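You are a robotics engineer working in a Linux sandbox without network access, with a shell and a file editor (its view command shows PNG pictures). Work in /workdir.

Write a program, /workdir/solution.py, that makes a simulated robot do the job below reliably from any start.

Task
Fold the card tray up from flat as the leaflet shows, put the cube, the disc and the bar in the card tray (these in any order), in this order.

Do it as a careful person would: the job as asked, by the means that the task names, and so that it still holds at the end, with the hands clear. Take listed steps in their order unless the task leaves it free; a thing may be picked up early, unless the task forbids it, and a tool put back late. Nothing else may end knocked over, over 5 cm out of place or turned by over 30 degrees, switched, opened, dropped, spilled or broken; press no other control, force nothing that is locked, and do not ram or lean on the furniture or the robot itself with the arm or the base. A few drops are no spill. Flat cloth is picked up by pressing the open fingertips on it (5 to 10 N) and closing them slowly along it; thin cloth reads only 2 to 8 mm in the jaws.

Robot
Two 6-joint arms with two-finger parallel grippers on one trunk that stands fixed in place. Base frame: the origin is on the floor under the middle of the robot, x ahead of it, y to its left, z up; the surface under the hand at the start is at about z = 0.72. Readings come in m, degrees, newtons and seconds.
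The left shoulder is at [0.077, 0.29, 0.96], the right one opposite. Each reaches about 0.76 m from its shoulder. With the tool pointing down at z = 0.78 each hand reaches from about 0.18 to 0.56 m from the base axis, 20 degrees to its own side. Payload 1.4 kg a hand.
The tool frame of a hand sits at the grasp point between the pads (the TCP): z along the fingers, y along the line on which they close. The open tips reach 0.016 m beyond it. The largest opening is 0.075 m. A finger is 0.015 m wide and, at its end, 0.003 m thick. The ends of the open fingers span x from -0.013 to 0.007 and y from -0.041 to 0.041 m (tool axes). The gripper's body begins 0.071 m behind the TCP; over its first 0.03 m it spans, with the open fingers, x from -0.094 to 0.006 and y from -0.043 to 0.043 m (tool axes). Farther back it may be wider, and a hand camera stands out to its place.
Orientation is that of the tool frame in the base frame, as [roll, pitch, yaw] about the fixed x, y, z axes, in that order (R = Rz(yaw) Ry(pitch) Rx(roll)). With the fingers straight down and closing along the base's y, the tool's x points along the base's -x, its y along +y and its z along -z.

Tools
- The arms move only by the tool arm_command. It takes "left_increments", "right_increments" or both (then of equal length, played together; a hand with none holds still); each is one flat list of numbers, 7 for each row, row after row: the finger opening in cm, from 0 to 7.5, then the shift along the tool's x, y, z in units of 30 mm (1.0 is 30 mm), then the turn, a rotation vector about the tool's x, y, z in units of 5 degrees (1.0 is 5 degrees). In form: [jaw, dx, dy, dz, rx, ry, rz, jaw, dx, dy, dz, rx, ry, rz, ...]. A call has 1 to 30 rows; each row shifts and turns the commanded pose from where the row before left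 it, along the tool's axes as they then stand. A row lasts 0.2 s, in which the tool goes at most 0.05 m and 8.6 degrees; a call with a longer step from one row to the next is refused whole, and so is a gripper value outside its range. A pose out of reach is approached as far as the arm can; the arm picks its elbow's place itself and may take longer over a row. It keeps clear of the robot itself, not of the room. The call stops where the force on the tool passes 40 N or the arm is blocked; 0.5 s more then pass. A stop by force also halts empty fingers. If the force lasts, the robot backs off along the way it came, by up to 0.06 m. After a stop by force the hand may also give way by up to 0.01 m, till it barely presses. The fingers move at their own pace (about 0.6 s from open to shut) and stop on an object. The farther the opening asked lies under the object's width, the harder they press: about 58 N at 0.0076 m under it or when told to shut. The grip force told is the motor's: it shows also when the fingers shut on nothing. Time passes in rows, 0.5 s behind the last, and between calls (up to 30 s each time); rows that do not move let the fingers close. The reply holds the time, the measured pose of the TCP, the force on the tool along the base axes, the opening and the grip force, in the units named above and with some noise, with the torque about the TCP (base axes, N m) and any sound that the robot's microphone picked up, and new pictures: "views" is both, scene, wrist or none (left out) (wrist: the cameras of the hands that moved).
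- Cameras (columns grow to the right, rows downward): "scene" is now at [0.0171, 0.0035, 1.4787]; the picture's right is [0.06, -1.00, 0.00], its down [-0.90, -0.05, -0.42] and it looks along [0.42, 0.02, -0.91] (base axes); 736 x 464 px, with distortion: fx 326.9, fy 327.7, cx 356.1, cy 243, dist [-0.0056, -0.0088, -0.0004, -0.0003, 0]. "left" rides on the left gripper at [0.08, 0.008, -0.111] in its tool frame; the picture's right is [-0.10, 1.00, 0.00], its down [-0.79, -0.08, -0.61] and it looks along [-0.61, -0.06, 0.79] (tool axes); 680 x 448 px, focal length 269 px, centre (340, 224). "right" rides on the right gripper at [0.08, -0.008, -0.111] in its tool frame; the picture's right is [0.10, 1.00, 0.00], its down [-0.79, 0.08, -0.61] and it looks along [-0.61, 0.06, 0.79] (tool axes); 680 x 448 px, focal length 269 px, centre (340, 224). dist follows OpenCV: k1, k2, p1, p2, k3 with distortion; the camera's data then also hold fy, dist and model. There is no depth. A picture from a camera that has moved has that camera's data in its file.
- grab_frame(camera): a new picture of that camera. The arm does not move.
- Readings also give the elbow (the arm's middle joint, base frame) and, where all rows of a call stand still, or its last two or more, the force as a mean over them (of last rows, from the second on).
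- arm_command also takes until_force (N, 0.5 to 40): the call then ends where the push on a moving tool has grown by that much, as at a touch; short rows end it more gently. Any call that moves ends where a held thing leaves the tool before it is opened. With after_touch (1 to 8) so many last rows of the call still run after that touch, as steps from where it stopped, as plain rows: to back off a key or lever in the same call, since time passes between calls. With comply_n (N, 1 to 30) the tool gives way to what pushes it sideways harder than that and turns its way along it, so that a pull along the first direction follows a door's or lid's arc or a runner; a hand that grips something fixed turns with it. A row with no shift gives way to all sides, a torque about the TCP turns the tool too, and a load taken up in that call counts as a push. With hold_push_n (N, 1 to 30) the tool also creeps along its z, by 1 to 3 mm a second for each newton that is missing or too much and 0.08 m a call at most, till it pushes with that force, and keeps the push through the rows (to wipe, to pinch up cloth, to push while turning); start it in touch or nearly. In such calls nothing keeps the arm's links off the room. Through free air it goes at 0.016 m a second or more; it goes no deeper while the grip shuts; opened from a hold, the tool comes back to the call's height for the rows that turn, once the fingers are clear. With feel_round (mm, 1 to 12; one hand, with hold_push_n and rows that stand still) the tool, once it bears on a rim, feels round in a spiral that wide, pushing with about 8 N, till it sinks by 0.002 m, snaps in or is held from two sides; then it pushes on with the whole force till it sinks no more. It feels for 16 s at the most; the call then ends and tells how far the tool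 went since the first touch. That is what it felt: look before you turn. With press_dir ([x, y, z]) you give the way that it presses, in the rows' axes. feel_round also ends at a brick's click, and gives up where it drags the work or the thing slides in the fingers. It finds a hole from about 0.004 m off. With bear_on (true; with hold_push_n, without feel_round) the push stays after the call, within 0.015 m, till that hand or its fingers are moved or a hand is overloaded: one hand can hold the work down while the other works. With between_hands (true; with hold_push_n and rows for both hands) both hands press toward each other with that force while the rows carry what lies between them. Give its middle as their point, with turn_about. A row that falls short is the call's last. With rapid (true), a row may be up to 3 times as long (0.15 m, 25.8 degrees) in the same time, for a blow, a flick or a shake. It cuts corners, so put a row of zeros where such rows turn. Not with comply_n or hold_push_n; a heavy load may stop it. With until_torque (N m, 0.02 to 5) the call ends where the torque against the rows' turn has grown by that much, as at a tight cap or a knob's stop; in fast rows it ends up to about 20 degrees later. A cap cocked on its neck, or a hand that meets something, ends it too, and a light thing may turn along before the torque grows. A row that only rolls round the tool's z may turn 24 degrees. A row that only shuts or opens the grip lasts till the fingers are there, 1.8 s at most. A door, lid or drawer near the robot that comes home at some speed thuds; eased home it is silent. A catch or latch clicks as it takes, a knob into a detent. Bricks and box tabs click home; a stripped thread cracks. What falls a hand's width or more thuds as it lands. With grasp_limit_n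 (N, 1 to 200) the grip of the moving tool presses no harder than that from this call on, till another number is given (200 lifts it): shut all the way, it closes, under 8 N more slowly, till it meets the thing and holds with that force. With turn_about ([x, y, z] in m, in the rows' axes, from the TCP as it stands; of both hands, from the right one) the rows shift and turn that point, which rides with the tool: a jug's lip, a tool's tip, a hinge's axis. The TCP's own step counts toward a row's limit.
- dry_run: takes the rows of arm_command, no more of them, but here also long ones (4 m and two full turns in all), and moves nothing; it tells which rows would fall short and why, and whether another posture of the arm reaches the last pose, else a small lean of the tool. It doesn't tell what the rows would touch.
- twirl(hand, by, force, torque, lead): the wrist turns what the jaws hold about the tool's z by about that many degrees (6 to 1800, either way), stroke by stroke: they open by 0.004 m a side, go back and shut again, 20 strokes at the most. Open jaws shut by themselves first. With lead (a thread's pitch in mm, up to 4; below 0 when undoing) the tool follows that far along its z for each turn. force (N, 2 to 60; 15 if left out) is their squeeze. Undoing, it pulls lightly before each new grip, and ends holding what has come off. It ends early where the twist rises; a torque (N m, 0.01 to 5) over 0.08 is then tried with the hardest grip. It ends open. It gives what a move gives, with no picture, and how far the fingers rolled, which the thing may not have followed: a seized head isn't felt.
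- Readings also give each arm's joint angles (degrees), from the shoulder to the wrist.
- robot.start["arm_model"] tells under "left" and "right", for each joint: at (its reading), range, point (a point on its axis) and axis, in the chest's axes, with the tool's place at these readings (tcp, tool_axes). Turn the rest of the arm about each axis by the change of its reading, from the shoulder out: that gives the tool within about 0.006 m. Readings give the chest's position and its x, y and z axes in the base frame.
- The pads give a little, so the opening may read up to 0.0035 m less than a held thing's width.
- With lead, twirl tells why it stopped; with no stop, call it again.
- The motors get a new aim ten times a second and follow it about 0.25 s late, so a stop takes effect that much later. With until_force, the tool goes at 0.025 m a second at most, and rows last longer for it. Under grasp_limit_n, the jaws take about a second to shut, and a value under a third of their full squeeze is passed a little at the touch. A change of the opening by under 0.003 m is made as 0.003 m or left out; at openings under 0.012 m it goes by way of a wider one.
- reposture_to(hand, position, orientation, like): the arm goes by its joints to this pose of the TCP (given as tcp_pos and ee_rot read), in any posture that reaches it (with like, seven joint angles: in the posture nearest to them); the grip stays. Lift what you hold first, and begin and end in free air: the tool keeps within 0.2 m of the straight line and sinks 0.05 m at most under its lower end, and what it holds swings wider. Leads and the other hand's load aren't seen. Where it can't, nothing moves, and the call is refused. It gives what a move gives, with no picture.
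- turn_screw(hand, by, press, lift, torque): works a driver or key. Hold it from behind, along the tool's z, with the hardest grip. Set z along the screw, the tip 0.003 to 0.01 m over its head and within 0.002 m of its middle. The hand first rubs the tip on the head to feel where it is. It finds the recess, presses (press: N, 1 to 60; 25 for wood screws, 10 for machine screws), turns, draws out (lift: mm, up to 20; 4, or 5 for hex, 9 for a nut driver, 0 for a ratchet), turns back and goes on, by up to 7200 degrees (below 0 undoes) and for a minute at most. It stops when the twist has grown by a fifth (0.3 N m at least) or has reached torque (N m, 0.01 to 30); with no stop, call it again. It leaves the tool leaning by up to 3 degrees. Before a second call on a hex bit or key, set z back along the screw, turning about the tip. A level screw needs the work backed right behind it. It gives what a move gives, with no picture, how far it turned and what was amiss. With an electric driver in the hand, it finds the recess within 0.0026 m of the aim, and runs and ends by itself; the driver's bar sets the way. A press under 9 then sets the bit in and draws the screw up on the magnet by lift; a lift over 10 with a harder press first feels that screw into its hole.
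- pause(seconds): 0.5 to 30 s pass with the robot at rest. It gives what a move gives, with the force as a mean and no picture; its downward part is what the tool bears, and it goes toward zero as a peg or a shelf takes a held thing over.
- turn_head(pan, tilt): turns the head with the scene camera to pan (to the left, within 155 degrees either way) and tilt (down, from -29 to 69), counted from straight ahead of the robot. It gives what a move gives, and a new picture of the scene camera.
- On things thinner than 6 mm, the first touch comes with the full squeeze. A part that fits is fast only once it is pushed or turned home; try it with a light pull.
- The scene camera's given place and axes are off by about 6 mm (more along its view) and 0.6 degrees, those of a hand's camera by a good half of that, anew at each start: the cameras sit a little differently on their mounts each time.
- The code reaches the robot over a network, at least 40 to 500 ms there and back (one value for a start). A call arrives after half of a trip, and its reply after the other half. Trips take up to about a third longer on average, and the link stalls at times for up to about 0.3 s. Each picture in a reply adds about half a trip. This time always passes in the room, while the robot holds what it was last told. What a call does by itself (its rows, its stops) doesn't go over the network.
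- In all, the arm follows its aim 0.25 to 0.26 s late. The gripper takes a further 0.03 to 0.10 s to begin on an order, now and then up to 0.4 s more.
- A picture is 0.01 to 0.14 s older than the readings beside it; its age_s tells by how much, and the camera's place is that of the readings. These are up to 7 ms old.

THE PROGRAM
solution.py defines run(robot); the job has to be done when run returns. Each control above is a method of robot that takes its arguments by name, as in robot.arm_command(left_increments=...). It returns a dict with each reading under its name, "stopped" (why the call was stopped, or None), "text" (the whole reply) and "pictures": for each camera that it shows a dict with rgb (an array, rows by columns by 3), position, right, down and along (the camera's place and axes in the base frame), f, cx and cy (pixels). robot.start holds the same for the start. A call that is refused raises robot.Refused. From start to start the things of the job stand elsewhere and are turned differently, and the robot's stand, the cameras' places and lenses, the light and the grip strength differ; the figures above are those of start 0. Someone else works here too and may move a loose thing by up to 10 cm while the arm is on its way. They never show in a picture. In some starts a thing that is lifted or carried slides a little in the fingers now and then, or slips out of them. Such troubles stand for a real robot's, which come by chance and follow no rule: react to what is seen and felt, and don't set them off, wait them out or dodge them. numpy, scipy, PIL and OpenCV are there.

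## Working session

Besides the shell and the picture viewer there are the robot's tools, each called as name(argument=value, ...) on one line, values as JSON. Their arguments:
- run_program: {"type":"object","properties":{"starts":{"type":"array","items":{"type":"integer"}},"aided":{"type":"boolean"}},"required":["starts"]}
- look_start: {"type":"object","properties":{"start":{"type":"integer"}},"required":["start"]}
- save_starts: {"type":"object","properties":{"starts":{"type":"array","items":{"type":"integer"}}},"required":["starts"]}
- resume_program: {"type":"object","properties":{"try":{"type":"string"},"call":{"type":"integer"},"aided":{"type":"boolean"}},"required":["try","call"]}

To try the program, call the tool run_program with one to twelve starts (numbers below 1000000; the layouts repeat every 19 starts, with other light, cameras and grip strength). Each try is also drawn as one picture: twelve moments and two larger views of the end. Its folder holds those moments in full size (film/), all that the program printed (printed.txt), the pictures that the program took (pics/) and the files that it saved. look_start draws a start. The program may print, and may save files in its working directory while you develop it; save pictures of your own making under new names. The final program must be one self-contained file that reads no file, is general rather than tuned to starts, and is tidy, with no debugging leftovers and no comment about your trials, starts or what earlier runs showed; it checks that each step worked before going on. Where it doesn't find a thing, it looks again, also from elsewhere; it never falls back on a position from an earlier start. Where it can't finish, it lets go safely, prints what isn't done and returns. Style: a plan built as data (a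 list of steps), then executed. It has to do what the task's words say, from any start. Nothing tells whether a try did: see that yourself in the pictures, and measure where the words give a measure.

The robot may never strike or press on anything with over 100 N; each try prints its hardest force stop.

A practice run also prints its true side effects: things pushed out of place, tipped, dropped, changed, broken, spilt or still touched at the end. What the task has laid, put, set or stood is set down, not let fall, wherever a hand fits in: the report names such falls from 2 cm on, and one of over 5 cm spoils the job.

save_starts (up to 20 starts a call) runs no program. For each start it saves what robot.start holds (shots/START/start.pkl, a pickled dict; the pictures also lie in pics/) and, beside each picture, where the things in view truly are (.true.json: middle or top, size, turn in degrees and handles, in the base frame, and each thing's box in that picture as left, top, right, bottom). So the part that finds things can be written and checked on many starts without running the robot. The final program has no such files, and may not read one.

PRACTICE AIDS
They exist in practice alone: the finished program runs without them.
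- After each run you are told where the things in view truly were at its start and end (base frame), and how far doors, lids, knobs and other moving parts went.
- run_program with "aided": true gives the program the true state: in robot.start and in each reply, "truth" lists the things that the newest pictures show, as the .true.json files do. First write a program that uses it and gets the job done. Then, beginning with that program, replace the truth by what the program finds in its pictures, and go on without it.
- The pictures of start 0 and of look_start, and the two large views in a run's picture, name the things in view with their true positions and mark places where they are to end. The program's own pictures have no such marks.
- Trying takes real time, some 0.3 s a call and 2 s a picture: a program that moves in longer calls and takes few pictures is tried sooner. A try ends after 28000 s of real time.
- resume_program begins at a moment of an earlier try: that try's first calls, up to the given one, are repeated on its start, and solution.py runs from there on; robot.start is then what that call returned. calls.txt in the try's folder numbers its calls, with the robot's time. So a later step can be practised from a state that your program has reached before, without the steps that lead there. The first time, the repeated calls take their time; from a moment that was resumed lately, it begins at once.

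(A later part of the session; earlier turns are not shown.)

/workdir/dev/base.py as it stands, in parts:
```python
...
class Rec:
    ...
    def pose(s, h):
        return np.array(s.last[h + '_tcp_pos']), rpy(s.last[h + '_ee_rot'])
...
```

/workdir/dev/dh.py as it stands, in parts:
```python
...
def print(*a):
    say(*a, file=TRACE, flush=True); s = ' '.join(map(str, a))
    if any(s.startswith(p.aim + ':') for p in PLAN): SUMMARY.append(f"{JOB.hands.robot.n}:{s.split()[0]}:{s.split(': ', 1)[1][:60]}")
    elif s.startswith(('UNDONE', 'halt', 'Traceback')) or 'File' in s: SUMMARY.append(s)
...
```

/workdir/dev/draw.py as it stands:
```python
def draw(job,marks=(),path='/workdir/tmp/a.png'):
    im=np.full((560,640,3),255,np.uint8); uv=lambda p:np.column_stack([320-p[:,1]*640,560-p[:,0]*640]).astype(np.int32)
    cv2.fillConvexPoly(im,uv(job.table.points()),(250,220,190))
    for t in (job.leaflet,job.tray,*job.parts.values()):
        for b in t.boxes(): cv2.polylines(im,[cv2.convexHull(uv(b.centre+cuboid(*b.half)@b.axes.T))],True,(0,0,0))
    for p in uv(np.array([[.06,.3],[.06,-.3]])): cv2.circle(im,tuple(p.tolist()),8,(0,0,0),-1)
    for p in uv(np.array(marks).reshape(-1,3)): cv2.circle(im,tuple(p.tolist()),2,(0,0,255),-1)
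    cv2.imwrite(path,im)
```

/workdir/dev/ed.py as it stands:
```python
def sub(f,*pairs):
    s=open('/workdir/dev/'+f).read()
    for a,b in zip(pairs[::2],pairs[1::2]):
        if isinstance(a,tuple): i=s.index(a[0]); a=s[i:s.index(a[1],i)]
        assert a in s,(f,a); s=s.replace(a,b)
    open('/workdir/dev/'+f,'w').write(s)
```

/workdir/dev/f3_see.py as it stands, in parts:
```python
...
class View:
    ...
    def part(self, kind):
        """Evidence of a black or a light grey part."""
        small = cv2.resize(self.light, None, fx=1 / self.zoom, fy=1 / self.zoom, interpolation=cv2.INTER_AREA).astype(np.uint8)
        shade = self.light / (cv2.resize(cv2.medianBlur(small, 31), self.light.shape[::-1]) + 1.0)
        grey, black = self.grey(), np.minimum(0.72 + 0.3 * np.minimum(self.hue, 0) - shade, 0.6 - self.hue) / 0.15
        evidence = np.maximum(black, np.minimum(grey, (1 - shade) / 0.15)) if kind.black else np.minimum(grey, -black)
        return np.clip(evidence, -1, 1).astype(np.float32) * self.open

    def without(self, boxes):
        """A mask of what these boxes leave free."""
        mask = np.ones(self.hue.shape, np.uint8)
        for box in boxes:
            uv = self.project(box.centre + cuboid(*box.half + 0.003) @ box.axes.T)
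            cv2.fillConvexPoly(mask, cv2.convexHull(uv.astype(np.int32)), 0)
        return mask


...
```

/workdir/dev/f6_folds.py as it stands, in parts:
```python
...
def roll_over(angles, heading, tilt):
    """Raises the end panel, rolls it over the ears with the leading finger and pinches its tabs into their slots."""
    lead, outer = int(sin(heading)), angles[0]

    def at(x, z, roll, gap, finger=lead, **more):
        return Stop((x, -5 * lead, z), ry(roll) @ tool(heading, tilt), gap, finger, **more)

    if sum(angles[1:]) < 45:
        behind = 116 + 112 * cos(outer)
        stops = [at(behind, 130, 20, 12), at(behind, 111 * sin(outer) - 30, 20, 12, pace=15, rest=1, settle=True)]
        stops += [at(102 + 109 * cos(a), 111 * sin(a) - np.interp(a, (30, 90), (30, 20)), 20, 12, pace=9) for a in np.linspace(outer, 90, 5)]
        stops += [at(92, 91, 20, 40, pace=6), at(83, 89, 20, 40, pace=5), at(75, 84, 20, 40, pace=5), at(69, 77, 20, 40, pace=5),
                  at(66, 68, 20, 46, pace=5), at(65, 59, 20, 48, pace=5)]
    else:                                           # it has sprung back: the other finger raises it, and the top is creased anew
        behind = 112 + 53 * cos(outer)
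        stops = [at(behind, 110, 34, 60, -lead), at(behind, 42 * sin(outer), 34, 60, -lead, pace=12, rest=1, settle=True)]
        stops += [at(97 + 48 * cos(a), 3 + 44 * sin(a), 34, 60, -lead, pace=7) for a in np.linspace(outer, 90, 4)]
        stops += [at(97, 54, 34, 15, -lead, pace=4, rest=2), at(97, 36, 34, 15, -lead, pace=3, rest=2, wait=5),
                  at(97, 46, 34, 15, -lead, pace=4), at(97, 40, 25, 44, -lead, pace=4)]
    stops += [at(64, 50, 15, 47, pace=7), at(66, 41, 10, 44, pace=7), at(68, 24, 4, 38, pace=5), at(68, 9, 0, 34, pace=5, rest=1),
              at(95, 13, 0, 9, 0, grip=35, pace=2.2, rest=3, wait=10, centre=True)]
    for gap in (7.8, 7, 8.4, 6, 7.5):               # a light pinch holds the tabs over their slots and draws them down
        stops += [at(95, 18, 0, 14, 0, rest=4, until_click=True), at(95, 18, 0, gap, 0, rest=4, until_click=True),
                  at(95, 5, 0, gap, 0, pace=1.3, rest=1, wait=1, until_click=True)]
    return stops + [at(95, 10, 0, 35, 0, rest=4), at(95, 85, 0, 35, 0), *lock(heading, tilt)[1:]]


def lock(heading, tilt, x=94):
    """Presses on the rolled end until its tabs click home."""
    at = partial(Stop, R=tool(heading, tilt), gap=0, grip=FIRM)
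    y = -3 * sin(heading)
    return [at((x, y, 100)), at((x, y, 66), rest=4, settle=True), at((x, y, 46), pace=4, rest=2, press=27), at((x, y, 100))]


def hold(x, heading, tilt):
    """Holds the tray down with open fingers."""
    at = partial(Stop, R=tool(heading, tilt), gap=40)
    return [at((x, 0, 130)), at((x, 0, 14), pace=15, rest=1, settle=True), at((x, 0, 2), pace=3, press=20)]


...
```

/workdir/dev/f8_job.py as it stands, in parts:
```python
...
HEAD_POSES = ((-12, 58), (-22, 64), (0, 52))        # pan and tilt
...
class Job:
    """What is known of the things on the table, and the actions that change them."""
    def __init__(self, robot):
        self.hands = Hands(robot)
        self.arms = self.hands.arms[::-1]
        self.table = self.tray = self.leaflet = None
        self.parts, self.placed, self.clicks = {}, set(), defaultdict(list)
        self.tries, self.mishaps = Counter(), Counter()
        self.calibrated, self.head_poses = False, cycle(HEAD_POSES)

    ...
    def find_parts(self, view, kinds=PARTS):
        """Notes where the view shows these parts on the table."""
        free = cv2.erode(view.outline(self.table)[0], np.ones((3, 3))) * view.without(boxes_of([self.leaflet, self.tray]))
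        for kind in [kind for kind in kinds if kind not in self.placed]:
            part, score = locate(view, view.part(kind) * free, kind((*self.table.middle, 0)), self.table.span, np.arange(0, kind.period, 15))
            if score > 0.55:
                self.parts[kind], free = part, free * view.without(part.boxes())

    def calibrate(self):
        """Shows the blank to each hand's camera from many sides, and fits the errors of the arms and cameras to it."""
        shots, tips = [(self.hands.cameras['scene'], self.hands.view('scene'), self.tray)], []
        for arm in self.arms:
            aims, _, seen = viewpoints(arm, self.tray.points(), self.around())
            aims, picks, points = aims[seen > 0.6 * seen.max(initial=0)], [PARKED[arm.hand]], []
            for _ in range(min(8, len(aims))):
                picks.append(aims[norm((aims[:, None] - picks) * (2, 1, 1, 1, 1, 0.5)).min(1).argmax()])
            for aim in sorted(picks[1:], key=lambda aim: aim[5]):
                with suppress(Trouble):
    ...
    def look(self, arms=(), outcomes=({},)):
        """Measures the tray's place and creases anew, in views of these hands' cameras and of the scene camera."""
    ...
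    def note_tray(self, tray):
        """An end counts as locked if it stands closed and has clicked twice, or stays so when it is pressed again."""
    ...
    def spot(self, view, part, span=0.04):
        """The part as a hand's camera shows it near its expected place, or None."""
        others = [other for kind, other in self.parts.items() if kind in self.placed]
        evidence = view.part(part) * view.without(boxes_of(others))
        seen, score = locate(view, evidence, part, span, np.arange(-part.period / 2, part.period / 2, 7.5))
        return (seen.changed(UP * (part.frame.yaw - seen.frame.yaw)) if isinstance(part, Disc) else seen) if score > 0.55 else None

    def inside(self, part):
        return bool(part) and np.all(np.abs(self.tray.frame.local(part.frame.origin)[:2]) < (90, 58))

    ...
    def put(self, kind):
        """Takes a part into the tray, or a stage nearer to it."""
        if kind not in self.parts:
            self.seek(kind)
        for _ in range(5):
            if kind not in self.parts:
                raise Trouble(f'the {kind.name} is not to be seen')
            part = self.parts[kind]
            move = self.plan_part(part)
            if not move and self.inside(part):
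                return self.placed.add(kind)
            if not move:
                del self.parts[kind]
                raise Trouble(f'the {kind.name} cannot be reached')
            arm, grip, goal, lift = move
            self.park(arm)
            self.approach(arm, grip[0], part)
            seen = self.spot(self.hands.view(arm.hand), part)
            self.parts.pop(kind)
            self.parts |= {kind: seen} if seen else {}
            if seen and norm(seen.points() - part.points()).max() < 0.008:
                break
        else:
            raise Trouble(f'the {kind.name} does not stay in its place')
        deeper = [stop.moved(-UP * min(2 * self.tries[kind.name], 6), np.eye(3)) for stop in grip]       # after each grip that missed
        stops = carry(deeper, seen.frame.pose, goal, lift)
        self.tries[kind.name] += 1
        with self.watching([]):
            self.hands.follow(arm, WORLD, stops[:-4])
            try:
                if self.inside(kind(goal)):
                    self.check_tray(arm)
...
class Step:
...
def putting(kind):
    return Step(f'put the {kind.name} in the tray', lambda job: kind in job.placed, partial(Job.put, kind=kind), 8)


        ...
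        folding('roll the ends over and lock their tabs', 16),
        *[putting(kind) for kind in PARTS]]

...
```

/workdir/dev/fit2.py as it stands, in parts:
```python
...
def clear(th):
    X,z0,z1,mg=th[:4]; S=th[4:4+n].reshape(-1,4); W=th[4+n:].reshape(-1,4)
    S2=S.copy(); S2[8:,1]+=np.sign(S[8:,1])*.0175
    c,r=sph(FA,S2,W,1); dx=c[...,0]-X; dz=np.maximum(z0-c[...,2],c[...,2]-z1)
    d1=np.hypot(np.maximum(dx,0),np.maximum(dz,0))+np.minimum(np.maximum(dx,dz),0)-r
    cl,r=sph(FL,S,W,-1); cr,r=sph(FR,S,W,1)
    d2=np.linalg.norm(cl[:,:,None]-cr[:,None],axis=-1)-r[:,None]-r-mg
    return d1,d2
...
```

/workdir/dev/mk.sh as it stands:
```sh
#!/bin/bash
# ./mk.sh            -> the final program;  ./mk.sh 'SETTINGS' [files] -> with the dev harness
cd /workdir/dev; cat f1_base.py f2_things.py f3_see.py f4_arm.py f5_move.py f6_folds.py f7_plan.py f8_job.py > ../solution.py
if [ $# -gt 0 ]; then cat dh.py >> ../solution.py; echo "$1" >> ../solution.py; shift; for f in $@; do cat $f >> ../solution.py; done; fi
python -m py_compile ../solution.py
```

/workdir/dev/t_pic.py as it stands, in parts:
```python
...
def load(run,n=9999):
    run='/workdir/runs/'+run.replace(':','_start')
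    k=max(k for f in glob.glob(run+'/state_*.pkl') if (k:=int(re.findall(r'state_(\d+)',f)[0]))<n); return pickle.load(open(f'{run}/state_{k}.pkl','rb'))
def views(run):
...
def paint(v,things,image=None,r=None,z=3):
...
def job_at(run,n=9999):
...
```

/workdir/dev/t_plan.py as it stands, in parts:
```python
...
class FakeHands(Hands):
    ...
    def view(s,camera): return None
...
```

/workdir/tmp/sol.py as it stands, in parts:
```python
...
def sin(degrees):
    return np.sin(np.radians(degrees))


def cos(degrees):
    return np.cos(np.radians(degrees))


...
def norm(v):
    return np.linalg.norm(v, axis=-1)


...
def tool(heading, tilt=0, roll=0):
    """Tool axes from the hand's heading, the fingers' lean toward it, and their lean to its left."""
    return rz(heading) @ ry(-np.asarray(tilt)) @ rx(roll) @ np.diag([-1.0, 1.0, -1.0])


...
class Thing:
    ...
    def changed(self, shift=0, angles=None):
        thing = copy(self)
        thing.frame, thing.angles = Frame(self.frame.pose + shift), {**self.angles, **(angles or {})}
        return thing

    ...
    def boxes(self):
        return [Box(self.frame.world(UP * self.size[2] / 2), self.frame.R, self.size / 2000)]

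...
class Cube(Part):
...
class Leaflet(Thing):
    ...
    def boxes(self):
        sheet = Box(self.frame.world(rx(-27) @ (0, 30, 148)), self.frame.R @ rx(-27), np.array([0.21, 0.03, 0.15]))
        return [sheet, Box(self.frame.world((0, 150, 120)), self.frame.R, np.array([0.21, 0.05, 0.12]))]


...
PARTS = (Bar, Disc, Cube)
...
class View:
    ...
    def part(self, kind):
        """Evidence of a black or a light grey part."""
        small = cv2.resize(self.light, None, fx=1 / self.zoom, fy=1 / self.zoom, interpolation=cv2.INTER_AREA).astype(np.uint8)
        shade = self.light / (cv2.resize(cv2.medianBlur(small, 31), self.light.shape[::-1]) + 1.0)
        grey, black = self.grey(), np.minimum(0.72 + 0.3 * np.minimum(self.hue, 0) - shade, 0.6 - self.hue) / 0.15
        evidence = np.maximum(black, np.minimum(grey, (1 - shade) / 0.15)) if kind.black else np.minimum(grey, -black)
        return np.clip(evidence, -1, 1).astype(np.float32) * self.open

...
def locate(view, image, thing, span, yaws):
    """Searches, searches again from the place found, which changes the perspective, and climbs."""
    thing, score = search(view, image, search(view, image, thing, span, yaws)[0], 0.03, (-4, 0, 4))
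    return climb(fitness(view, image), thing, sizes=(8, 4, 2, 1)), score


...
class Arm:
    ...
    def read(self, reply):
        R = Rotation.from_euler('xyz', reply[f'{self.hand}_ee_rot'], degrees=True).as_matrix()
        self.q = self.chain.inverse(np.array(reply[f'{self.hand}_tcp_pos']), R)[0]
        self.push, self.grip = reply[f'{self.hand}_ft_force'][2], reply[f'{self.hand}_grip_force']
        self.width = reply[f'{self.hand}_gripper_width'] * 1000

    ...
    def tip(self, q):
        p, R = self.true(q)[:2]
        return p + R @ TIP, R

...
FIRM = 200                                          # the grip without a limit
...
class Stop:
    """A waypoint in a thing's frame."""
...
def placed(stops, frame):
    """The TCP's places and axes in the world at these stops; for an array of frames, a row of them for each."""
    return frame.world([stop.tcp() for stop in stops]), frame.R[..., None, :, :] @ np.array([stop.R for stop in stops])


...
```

View /workdir/tmp/a.png

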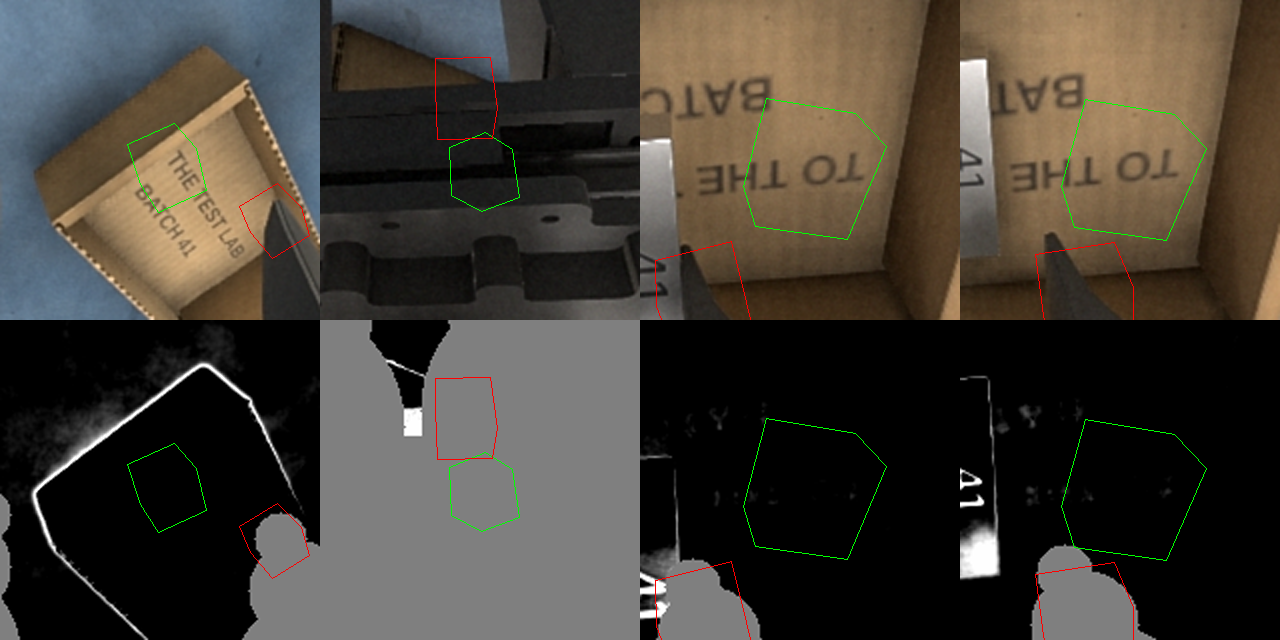

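```bash
cd /workdir/dev && python - <<'E'
exec(open('t_pic.py').read())
V=views('082:19'); ns=[n for n in V if 545<n<565]; print([(n,V[n].camera) for n in ns])
ims=[]
for n in [n for n in ns if V[n].camera!='scene'][:4]:
    v=V[n]()
    true=Cube((0.33,-0.148,78)); ev=v.part(Cube)
    seen,score=locate(v,ev,true,0.04,np.arange(-45,45,7.5)); print(n,score,seen.frame.pose*(1000,1000,1))
    ims.append(np.vstack([paint(v,[true,seen],r=80,z=2),paint(v,[true,seen],ev,r=80,z=2)]))
cv2.imwrite('/workdir/tmp/a.png',np.hstack(ims))
E
```

```text
[(547, 'left'), (549, 'scene'), (551, 'right'), (555, 'scene'), (556, 'scene'), (558, 'right'), (561, 'left'), (564, 'left')]
547 0.25700318813323975 [ 372.  -226.6   80.5]
551 0.015610486268997192 [ 362.  -198.8  144. ]
558 -0.055562824010849 [215.7 -31.3  98. ]
561 0.13253800570964813 [ 326.  -214.3   74. ]
```

View /workdir/tmp/a.png

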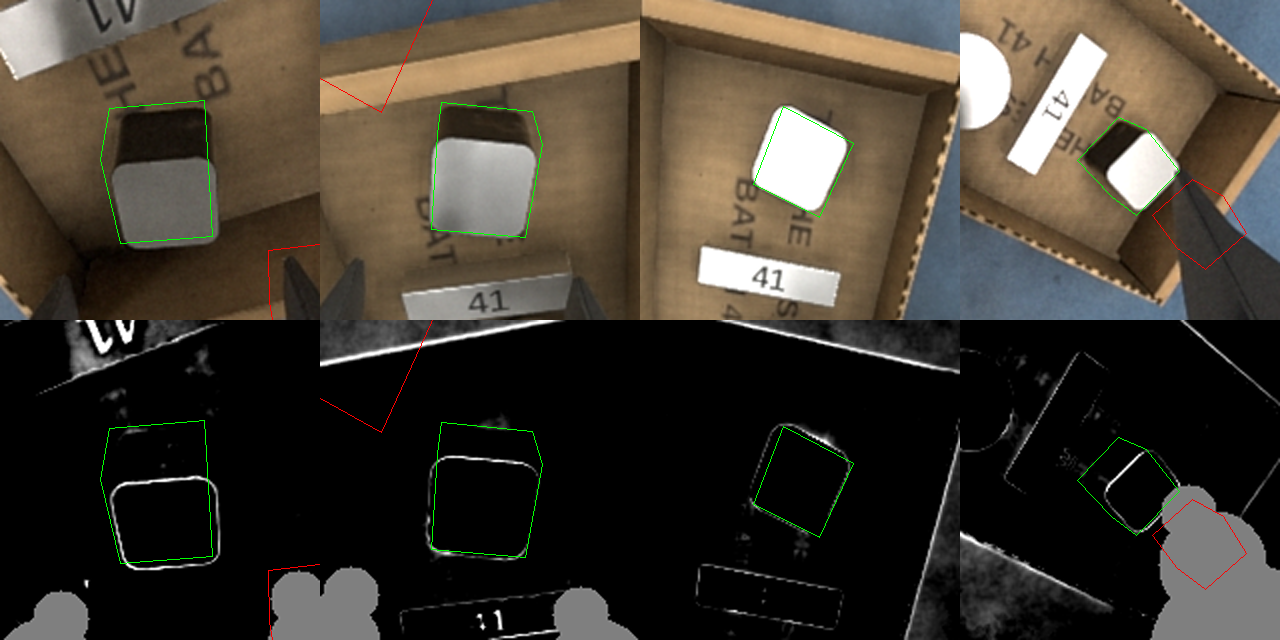

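```bash
cd /workdir/dev && cat t_spot.py
```

```text
"""dev: python t_spot.py [-d] RUNDIR... -> part fits in the pictures of the put stage (errors along/across the line of sight, less the tray's error)"""
import sys,pickle,json,glob,re,numpy as np
exec(''.join(open(f'/workdir/dev/{f}.py').read() for f in 'f1_base f2_things f3_see f4_arm'.split()))
np.set_printoptions(precision=1,suppress=True,linewidth=200)
ims=[]; cam=sys.argv[1]
for run in [a for a in sys.argv[2:] if a[0]!='-']:
    S=sorted(glob.glob(run+'/state_*.pkl'),key=lambda f:int(re.findall(r'state_(\d+)',f)[0])); d=pickle.load(open(S[-1],'rb')); arms={}
    for h,v in zip(HANDS,d['arms']): arms[h]=Arm(d['start'],h); arms[h].__dict__.update(v)
    head=Head(); head.__dict__.update(d['head']); off=d['tray'][0][:2]-d['known']['card tray']['centre'][:2]
    G=pickle.load(open(run+'/log.pkl','rb')); F=sorted(glob.glob(run+'/pics/*.png'),key=lambda f:int(f.split('/')[-1].split('_')[0])); F=F[-sum(bool(g[3].get('pictures')) for g in G):]; k=-1; last={}; done=set()
    for n,name,kw,o in G:
        last={**last,**o}
        if not o.get('pictures'): continue
        k+=1; c=kw.get('camera','scene')
        if (c=='scene')!=(cam=='scene') or n<70: continue
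        for a in arms.values(): a.read(last)
        for kind in PARTS:
            t=[t for t in o['truth'] if t['name']==kind.name]
            if not t: continue
            t=t[0]; key=(kind,*np.round(t['centre'][:2],2),c)
            if key in done or c!='scene' and norm(arms[c].tip(arms[c].q)[0]-t['centre'])>0.1: continue
            done.add(key); pic=json.load(open(F[k][:-3]+'json')); pic['rgb']=cv2.imread(F[k])[...,::-1]; v=(head if c=='scene' else arms[c]).view(pic)
            for a in arms.values(): v.hide(a.balls(a.q,a.width),RADII+.003)
            P=kind((*t['centre'][:2]+off,t['yaw']+90*(kind is Bar))); E=v.part(kind); seen,sc=locate(v,E,P,0.04,np.arange(-P.period/2,P.period/2,7.5))
            e=(seen.frame.origin-P.frame.origin)@rz(atan2(*(P.frame.origin-v.pos)[1::-1]))*1000
            print(run[-10:],n,c,kind.name,np.round(t['centre'],2)*100,'err',e[:2],f'{wrap(seen.frame.yaw-P.frame.yaw,P.period):.0f} score {sc:.2f}')
            im=np.clip(pic['rgb'][...,::-1]*1.5,0,255).astype(np.uint8).copy(); ev=cv2.cvtColor(((E+1)*127).astype(np.uint8),cv2.COLOR_GRAY2BGR)
            r=20 if c=='scene' else 70; z=70/r; x,y=v.project(P.frame.origin+UP*.01).astype(int); crop=lambda i:cv2.resize(cv2.getRectSubPix(i,(2*r,2*r),(float(x)-.5,float(y)-.5)),(140,140),interpolation=cv2.INTER_CUBIC)
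            im,ev=crop(im),crop(ev)
            for th,col in((P,(0,255,0)),(seen,(0,0,255))):
                uv=(v.project(th.points())-(x-r,y-r)+.5)*z; cv2.polylines(ev,[uv[v.outline(th)[1][0]].astype(np.int32)],True,col,1)
            ims.append(np.vstack([im,ev]))
while len(ims)%9: ims.append(ims[0]*0)
cv2.imwrite('/workdir/tmp/a.png',np.vstack([np.hstack(ims[i:i+9]) for i in range(0,len(ims),9)]))
```

```bash
cd /workdir/dev && cp f3_see.py /workdir/tmp/f3_old.py && cp f8_job.py /workdir/tmp/f8_old.py && python - <<'E'
from ed import sub
sub('f3_see.py',
('        """Evidence of a black or a light grey part."""', "\n    def without"),
'''        """Evidence of a part. The cube is mostly black and the others light grey, but what they mirror may change that."""
        small = cv2.resize(self.light, None, fx=1 / self.zoom, fy=1 / self.zoom, interpolation=cv2.INTER_AREA).astype(np.uint8)
        shade = self.light / (cv2.resize(cv2.medianBlur(small, 31), self.light.shape[::-1]) + 1.0)
        grey, black = self.grey(), np.minimum(0.72 + 0.3 * np.minimum(self.hue, 0) - shade, 0.6 - self.hue) / 0.15
        usual = np.maximum(black, np.minimum(grey, (1 - shade) / 0.15)) if kind.black else np.minimum(grey, -black)
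        return np.clip(np.maximum(usual, np.minimum(grey, 0.6)), -1, 1).astype(np.float32) * self.open
''')
sub('f8_job.py',
("        for kind in [kind for kind in kinds if kind not in self.placed]:", "\n    def calibrate"),
'''        guesses = [kind((*self.table.middle, 0)) for kind in kinds if kind not in self.placed]
        while guesses:
            finds = [locate(view, view.part(guess) * free, guess, self.table.span, np.arange(0, guess.period, 15)) for guess in guesses]
            part, score = max(finds, key=lambda pair: pair[1])
            if score < 0.55:
                break
            self.parts[type(part)], free = part, free * view.without(part.boxes())
            guesses = [guess for guess in guesses if guess.name != part.name]
''')
E
cat > t_parts2.py <<'E'
"""dev: find_parts on scene pictures and spot on hand pictures of aided runs, against the truth"""
exec(open('/workdir/dev/t_pic.py').read())
import time
SC=[]; _locate=locate
def locate(*a):
    o=_locate(*a); SC.append(o); return o
for run in sys.argv[2:]:
    V=views(run); G={n:o for n,_,_,o in pickle.load(open('/workdir/runs/'+run.replace(':','_start')+'/log.pkl','rb'))}
    states=sorted(int(re.findall(r'state_(\d+)',f)[0]) for f in glob.glob('/workdir/runs/'+run.replace(':','_start')+'/state_*.pkl')); out=[]
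    truth=lambda n,k:next((t for t in G[n].get('truth',[]) if t['name']==k.name),None)
    if sys.argv[1]=='scene':
        for n in [states[1],states[len(states)//2],*states[-4:-1]]:
            if n not in V or V[n].camera!='scene': continue
            job=job_at(run,n+1); off=job.tray.frame.pose[:2]-job.d['known']['card tray']['centre'][:2]; job.parts={}; SC.clear(); job.find_parts(V[n]())
            for k in PARTS:
                if k in job.placed: continue
                t=truth(n,k); p=job.parts.get(k); sc=[s for q,s in SC if q is p]
                out.append(f"{k.name[0]}"+('-' if not p else f"{norm(p.frame.pose[:2]-off-t['centre'][:2])*1000:.0f}/{sc[0]*100:.0f}" if t else '?'))
            out.append('|')
    else:
        for n in V:
            c=V[n].camera
            if c=='scene' or n<states[-8]: continue
            job=job_at(run,n); off=job.tray.frame.pose[:2]-job.d['known']['card tray']['centre'][:2]; v=None
            for k in PARTS:
                t=truth(n,k)
                if not t or k in job.placed or t['centre'][2]>0.745: continue
                v=v or V[n](); arm=job.hands.cameras[c]
                if norm(arm.tip(v.q)[0]-t['centre'])>0.1: continue
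                P=k((*t['centre'][:2]+off,t['yaw']+90*(k is Bar))); SC.clear(); s=job.spot(v,P)
                out.append(f"{k.name[0]}{'*'*bool(job.inside(P))}{norm(SC[0][0].frame.pose[:2]-P.frame.pose[:2])*1000:.0f}/{SC[0][1]*100:.0f}")
    print(run,' '.join(out),flush=True)
E
R="082:33 082:34 082:36 082:37 082:19 082:21 082:30 082:27 078:3 078:4 078:5 078:12 078:16"
(python t_parts2.py scene $R 079:1 079:6 079:7 079:9 079:10 079:13 > /workdir/tmp/s1.txt 2>&1 &  python t_parts2.py hand $R > /workdir/tmp/h1.txt 2>&1; wait); cat /workdir/tmp/s1.txt /workdir/tmp/h1.txt
```

```text
082:33 b6/81 d7/82 c7/70 | b4/82 d6/82 c4/80 | d5/82 c5/80 | d5/82 c5/79 | c5/80 |
082:34 b4/85 d8/80 c11/76 | b4/85 d9/80 c14/76 | d6/84 c12/76 | c12/75 | c- |
082:36 b6/84 d4/86 c9/82 | b7/84 d5/86 c9/82 | b3/86 d6/85 c10/81 | d5/85 c10/82 | c9/83 |
082:37 b3/85 d3/83 c11/78 | b2/85 d3/83 c12/79 | d2/87 c10/80 | c12/78 | c6/77 |
082:19 b3/87 d3/87 c7/81 | b3/87 d2/87 c5/80 |
082:21 b5/81 d6/83 c7/81 | b4/81 d5/83 c6/81 | d6/83 c7/81 | d5/85 c7/81 | c7/81 |
082:30 b4/85 d7/82 c9/84 | b6/85 d7/82 c10/86 | d6/84 c10/83 | d6/85 c10/84 | c10/85 |
082:27 b5/84 d5/85 c8/83 | b4/84 d4/84 c7/83 | b2/87 d2/84 c5/82 | d2/84 c5/82 | c7/81 |
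078:3 b2/85 d5/85 c9/82 | b2/86 d5/84 c11/82 | d2/85 c9/81 | c9/82 | c- |
078:4 b3/85 d3/86 c8/83 | b3/85 d3/85 c9/82 | b3/85 d2/86 c8/83 | d3/86 c8/83 | c8/83 |
078:5 b6/84 d3/87 c11/82 | b3/83 d3/87 c10/83 | b3/84 d4/87 c10/82 | d3/87 c9/81 | c9/81 |
078:12 b7/83 d9/84 c7/80 | b6/84 d6/83 c5/81 | d5/83 c4/78 | c6/81 | c6/79 |
078:16 b5/84 d4/87 c10/85 | b6/83 d5/86 c12/85 | b4/85 d3/86 c11/85 | d4/86 c9/85 | c9/85 |
079:1 b5/87 d7/86 c7/76 | b6/87 d6/85 c6/73 | b4/87 d7/85 c7/73 | b3/87 d5/86 c6/73 | b5/70 d7/85 c7/74 |
079:6 b5/84 d5/84 c8/72 | b5/84 d4/84 c6/72 | b6/84 d5/83 c7/74 | b7/84 d5/83 c8/74 | b4/84 d5/84 c7/73 |
079:7 b4/85 d4/84 c6/82 | b4/85 d3/85 c7/84 | b4/85 d3/85 c8/83 | b3/85 d2/84 c8/83 | b4/85 d3/84 c8/85 |
079:9 b5/83 d4/88 c7/73 | b4/83 d2/88 c6/74 | b6/83 d5/87 c9/74 | b7/84 d4/88 c8/74 | b7/83 d4/88 c8/73 |
079:10 b5/85 d6/85 c10/78 | b6/85 d7/85 c11/78 | b5/85 d4/85 c10/77 | b5/85 d6/85 c12/81 | b6/86 d7/85 c10/78 |
079:13 b3/81 d3/86 c12/81 | b4/81 d5/86 c12/83 | b3/81 d3/85 c9/83 | b3/81 d3/85 c10/83 | b4/81 d4/85 c11/83 |
082:33 c3/78 b2/92 b*1/88 d5/89 d6/90 d2/89 d*5/88 c3/85 c4/84 c*3/85
082:34 b4/91 b*3/91 d4/88 d5/90 d4/87 d4/87 d*2/92 c7/92 c6/93 c*5/48 c*2/77 c*0/71 c*1/82
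082:36 b9/90 b9/85 b1/93 b*3/88 d3/92 d*2/67 c1/89 c0/90 c*3/86
082:37 b2/92 b1/92 b1/90 b*1/90 d4/90 d5/90 d4/86 d*2/79 c4/83 c3/84 c7/80 c3/92 c4/92 c*2/76
082:19 c6/89 c9/90 c*2/72 c*2/71
082:21 b8/94 b10/92 d10/91 b*11/81 d5/89 d11/92 d17/93 d10/81 d3/89 d*2/90 c3/93 c3/94 c*3/91
082:30 b2/92 b*1/91 d5/87 d5/88 d2/86 d2/85 d*3/89 c2/88 c2/88 c*3/82
082:27 b11/85 b9/91 b5/90 b*3/91 d2/86 d*4/81 c3/90 c4/88 c*2/82
078:3 b2/93 b*3/92 d2/92 d3/92 d2/90 d*5/90 c1/82 c*18/33 c*2/89 c*5/87
078:4 b3/89 b*5/93 d7/89 d*4/91 c8/82 c17/69 c*6/88
078:5 b1/86 b*5/89 d1/89 d*4/92 c11/91 c*4/93
078:12 b7/87 b8/85 b10/84 b4/91 b2/92 b*1/91 d7/89 d*5/93 c6/94 c6/93 c*5/84
078:16 b4/91 b6/92 b1/91 b*1/88 d1/89 d*6/92 c3/92 c*3/93
```

```bash
cd /workdir/dev && grep -E " roll |click" ../runs/082_start33/trace.txt ../runs/082_start27/trace.txt -h | cut -c1-150; python lg.py 082:33 434 452 | cut -c1-110 | tail -22
```

```text
368 t1106 roll r12@358 q0.95 (0.490,0.066,-68) err [-2.5 -0.1] 1 o+ 29/28 
   [382] heard: click, click
395 t1186 roll l2@370 r37@376 q0.96 (0.493,0.064,-68) err [-1.2  0.3] 1 w- 90/88 w+ 90/88 e-+ 90/87 o+ 90/90 t+ 90/92 i+ 90/87 
406 t1219 roll l12@397 q0.85 (0.495,0.065,-68) err [-0.   1.9] 0 w- 90/91 o- 29/29 
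419 t1261 roll r10@408 q1.00 (0.489,-0.044,-98) err [-0.3  0.7] -0 
   [436] heard: click, click
453 t1352 roll r2@421 l37@428 q1.00 (0.487,-0.046,-98) err [-0.8 -0.9] 0 o- 90/90 t- 90/84 i- 90/95 
UNDONE [] clicks {('locked', 1): 2, ('locked', -1): 2}
340 t1156 roll r12@330 q0.99 (0.350,-0.226,95) err [-4.1 -4.4] -0 o+ 31/29 
   [355] heard: click, click
370 t1244 roll r2@342 l37@348 q0.94 (0.350,-0.227,95) err [-4.6 -5.9] -0 w- 90/88 o+ 90/90 t+ 90/84 i+ 90/95 
381 t1279 roll r12@372 q1.00 (0.348,-0.221,96) err [-2.8 -4. ] -0 w+ 90/90 o- 29/29 
   [398] heard: click, click
410 t1364 roll l2@383 r37@393 q0.98 (0.350,-0.224,97) err [-3.1 -6.3] -0 o- 90/90 t- 90/94 i- 90/86 
UNDONE [] clicks {('locked', 1): 2, ('locked', -1): 2}
434 l 22 tip [-95.3  -1.7  20. ] h90 t13 r-1 F [ 2.9  5.1 -1. ] jaw 0/9.0 g31  
435 l P tip [-95.8  -1.7  19.9] h90 t13 r-1 F [ 1.4 -1.8 -0.8] jaw 0/8.6 g36  
436 l 22 tip [-94.4  -5.4  18. ] h90 t12 r-0 F [-3.4 -8.  13.9] jaw 8/9.3 g10  
437 l P tip [-94.4  -5.3  17.8] h90 t12 r-0 F [-3.6 -8.  12.1] jaw 0/9.3 g10  
438 l 14 tip [-94.8  -3.   73.1] h90 t13 r-0 F [ 0.4 -0.   3.1] jaw 0/0.0 g37  
439 l 3 tip [-95.9  -4.5  64.8] h90 t12 r0 F [-3.3 -9.4  0.9] jaw 0/0.0 g38  
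440 l 3 tip [-94.4  -2.9  65.6] h90 t12 r-0 F [-3.9 -9.5  0.7] jaw 0/0.0 g37  
441 l 3 tip [-93.5  -3.   65.4] h90 t12 r0 F [-4.5 -9.7  0.9] jaw 0/0.0 g38  
442 l 8 tip [-94.9  -7.5  54.4] h90 t11 r0 F [-1.2 -4.3 13.5] jaw 0/0.0 g38  
443 l 2 tip [-94.3  -7.8  53. ] h90 t11 r0 F [ 1.2  1.2 20.6] jaw 0/0.0 g38  
444 l 1 tip [-94.6  -7.8  52.6] h90 t11 r0 F [-2.1 -6.4 21.5] jaw 0/0.0 g38  
445 l 1 tip [-94.8  -7.9  52.1] h90 t11 r0 F [-0.8 -2.5 23.8] jaw 0/0.0 g38  
446 l 1 tip [-95.1  -8.   51.4] h90 t11 r0 F [-1.9 -1.2 26.2] jaw 0/0.0 g38  
447 l 3 tip [-93.7  -3.6  98.2] h90 t12 r0 F [ 0.3  1.7 -2.2] jaw 0/0.0 g38  
448 r 7 tip [ 48.3  -1.1 129.3] h-160 t30 r-0 F [-0.6  1.8 -2.7] jaw 40/40.0 g0  
449 r 22 tip [ 361.8 -222.9  240. ] h76 t11 r1 F [0.7 2.9 2.2] jaw 75/74.9 g0  
450 l 22 tip [-165.1  -22.2  106.7] h-27 t10 r19 F [ 2.4  5.5 -1. ] jaw 75/74.9 g0  
452 l 21 tip [-276.  -295.6  236.3] h89 t12 r2 F [0.6 3.7 2.4] jaw 75/74.9 g0  
```

```bash
cd /workdir/dev && cat > t_moved.py <<'E'
"""dev: every change of a part's true place, with the call at which it was first seen"""
import pickle,glob,sys,numpy as np
for run in sorted(sum([glob.glob(f'/workdir/runs/{a}*') for a in sys.argv[1:]],[])):
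    last={}; out=[]
    for n,name,kw,o in pickle.load(open(run+'/log.pkl','rb')):
        for t in o.get('truth',[]) if o.get('pictures') else []:
            if t['name'] in ('cube','disc','bar','leaflet'):
                c=np.array(t['centre']); k=t['name']
                if k in last and np.linalg.norm(c-last[k])>0.003 and last[k][2]<0.75 and c[2]<0.75: out.append(f"{n}:{k[0]}{np.linalg.norm(c-last[k])*1000:.0f}")
                last[k]=c
    print(run[14:],' '.join(out))
E
python t_moved.py 078 079 082; grep -h -i -E "thud|slid|slip" ../runs/0{78,79,82}*/trace.txt | head
```

```text
078_start1 
078_start12 509:b8 518:b238 546:b3 562:c5
078_start16 535:b217 575:d4 575:b4
078_start3 543:d137 557:b3
078_start4 
078_start5 
079_start1 
079_start10 
079_start11 
079_start13 
079_start6 
079_start7 
079_start8 395:d4 551:b219
079_start9 
082_start19 
082_start21 529:d233 544:b7
082_start27 421:b204 450:b6
082_start30 468:d140 480:d78
082_start33 177:c3 478:d284 492:b7
082_start34 492:d151 524:d4 524:b4
082_start36 461:b235
082_start37 477:b117 502:d122 529:c266
```

```bash
cd /workdir/dev && python - <<'E'
from ed import sub
sub('f6_folds.py',
('def lock(heading, tilt, x=94):','\n\ndef hold('),
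'''def lock(heading, tilt):
    """Presses on the rolled end, in its middle and over its inner wall, so that the tabs go home."""
    def at(x, z, **more):
        return Stop((x, -3 * sin(heading), z), tool(heading, tilt), 0, grip=FIRM, **more)

    return [at(94, 66, rest=4, settle=True), at(94, 47, pace=4, rest=2, press=25), at(94, 66, pace=10),
            at(91, 66, rest=1, settle=True), at(91, 47, pace=4, rest=2, press=25), at(91, 100)]
''',
"*lock(heading, tilt)[1:]]","*lock(heading, tilt)]")
sub('f8_job.py',
'''                self.placed.add(kind)


# ----''','''                self.placed.add(kind)

    def inspect(self):
        """Looks over the table once more, and puts in again a part that is found outside the tray."""
        self.look()
        inside, self.parts, self.placed = self.parts, {}, set()
        self.find_parts(self.hands.view('scene'))
        outside, self.parts = list(self.parts), inside | self.parts
        self.placed, self.inspected = set(PARTS) - set(outside), not outside
        for kind in outside:
            self.put(kind)


# ----''',
"self.calibrated, self.head_poses = False, cycle(HEAD_POSES)","self.calibrated, self.inspected, self.head_poses = False, False, cycle(HEAD_POSES)",
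"        *[putting(kind) for kind in PARTS]]","        *[putting(kind) for kind in PARTS],\n        Step('see that no part is left outside', lambda job: job.inspected, Job.inspect, 6)]")
E
cat > x3.py <<'E'
_wrapped=wrapped; RNG=None
def wrapped(step):
    inner=_wrapped(step)
    def act(job):
        global RNG
        RNG=RNG or np.random.default_rng(int(job.hands.robot.start['left_tcp_pos'][0]*1e5))
        def jump(): a=RNG.uniform(0,360); d=RNG.uniform(.02,.1); return np.array([d*cos(a),d*sin(a),RNG.uniform(-20,20)])
        w=step.aim.split()[0]
        if w not in('find',) and RNG.random()<(.5 if w=='learn' else .2):
            j=jump(); job.note_tray(job.tray.changed(j)); print('FAKE tray',j*(1000,1000,1))
        elif w=='put' and RNG.random()<.5:
            k=[k for k in PARTS if k.name in step.aim][0]
            if k in job.parts: j=jump(); job.parts[k]=job.parts[k].changed(j); print('FAKE',k.name,j*(1000,1000,1))
        inner.act(job)
    return replace(step,act=act)
E
sed -i 's/SUMMARY.append(f"{JOB.hands.robot.n}:{s.split()\[0\]}:{s.split(\x27: \x27, 1)\[1\]\[:60\]}")/SUMMARY.append(f"{JOB.hands.robot.n}:{s.split()[0]}:{s.split(\x27: \x27, 1)[1][4:44]}")/' dh.py
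./mk.sh 'FIRST=0' x3.py
```

```text
(no output)
```

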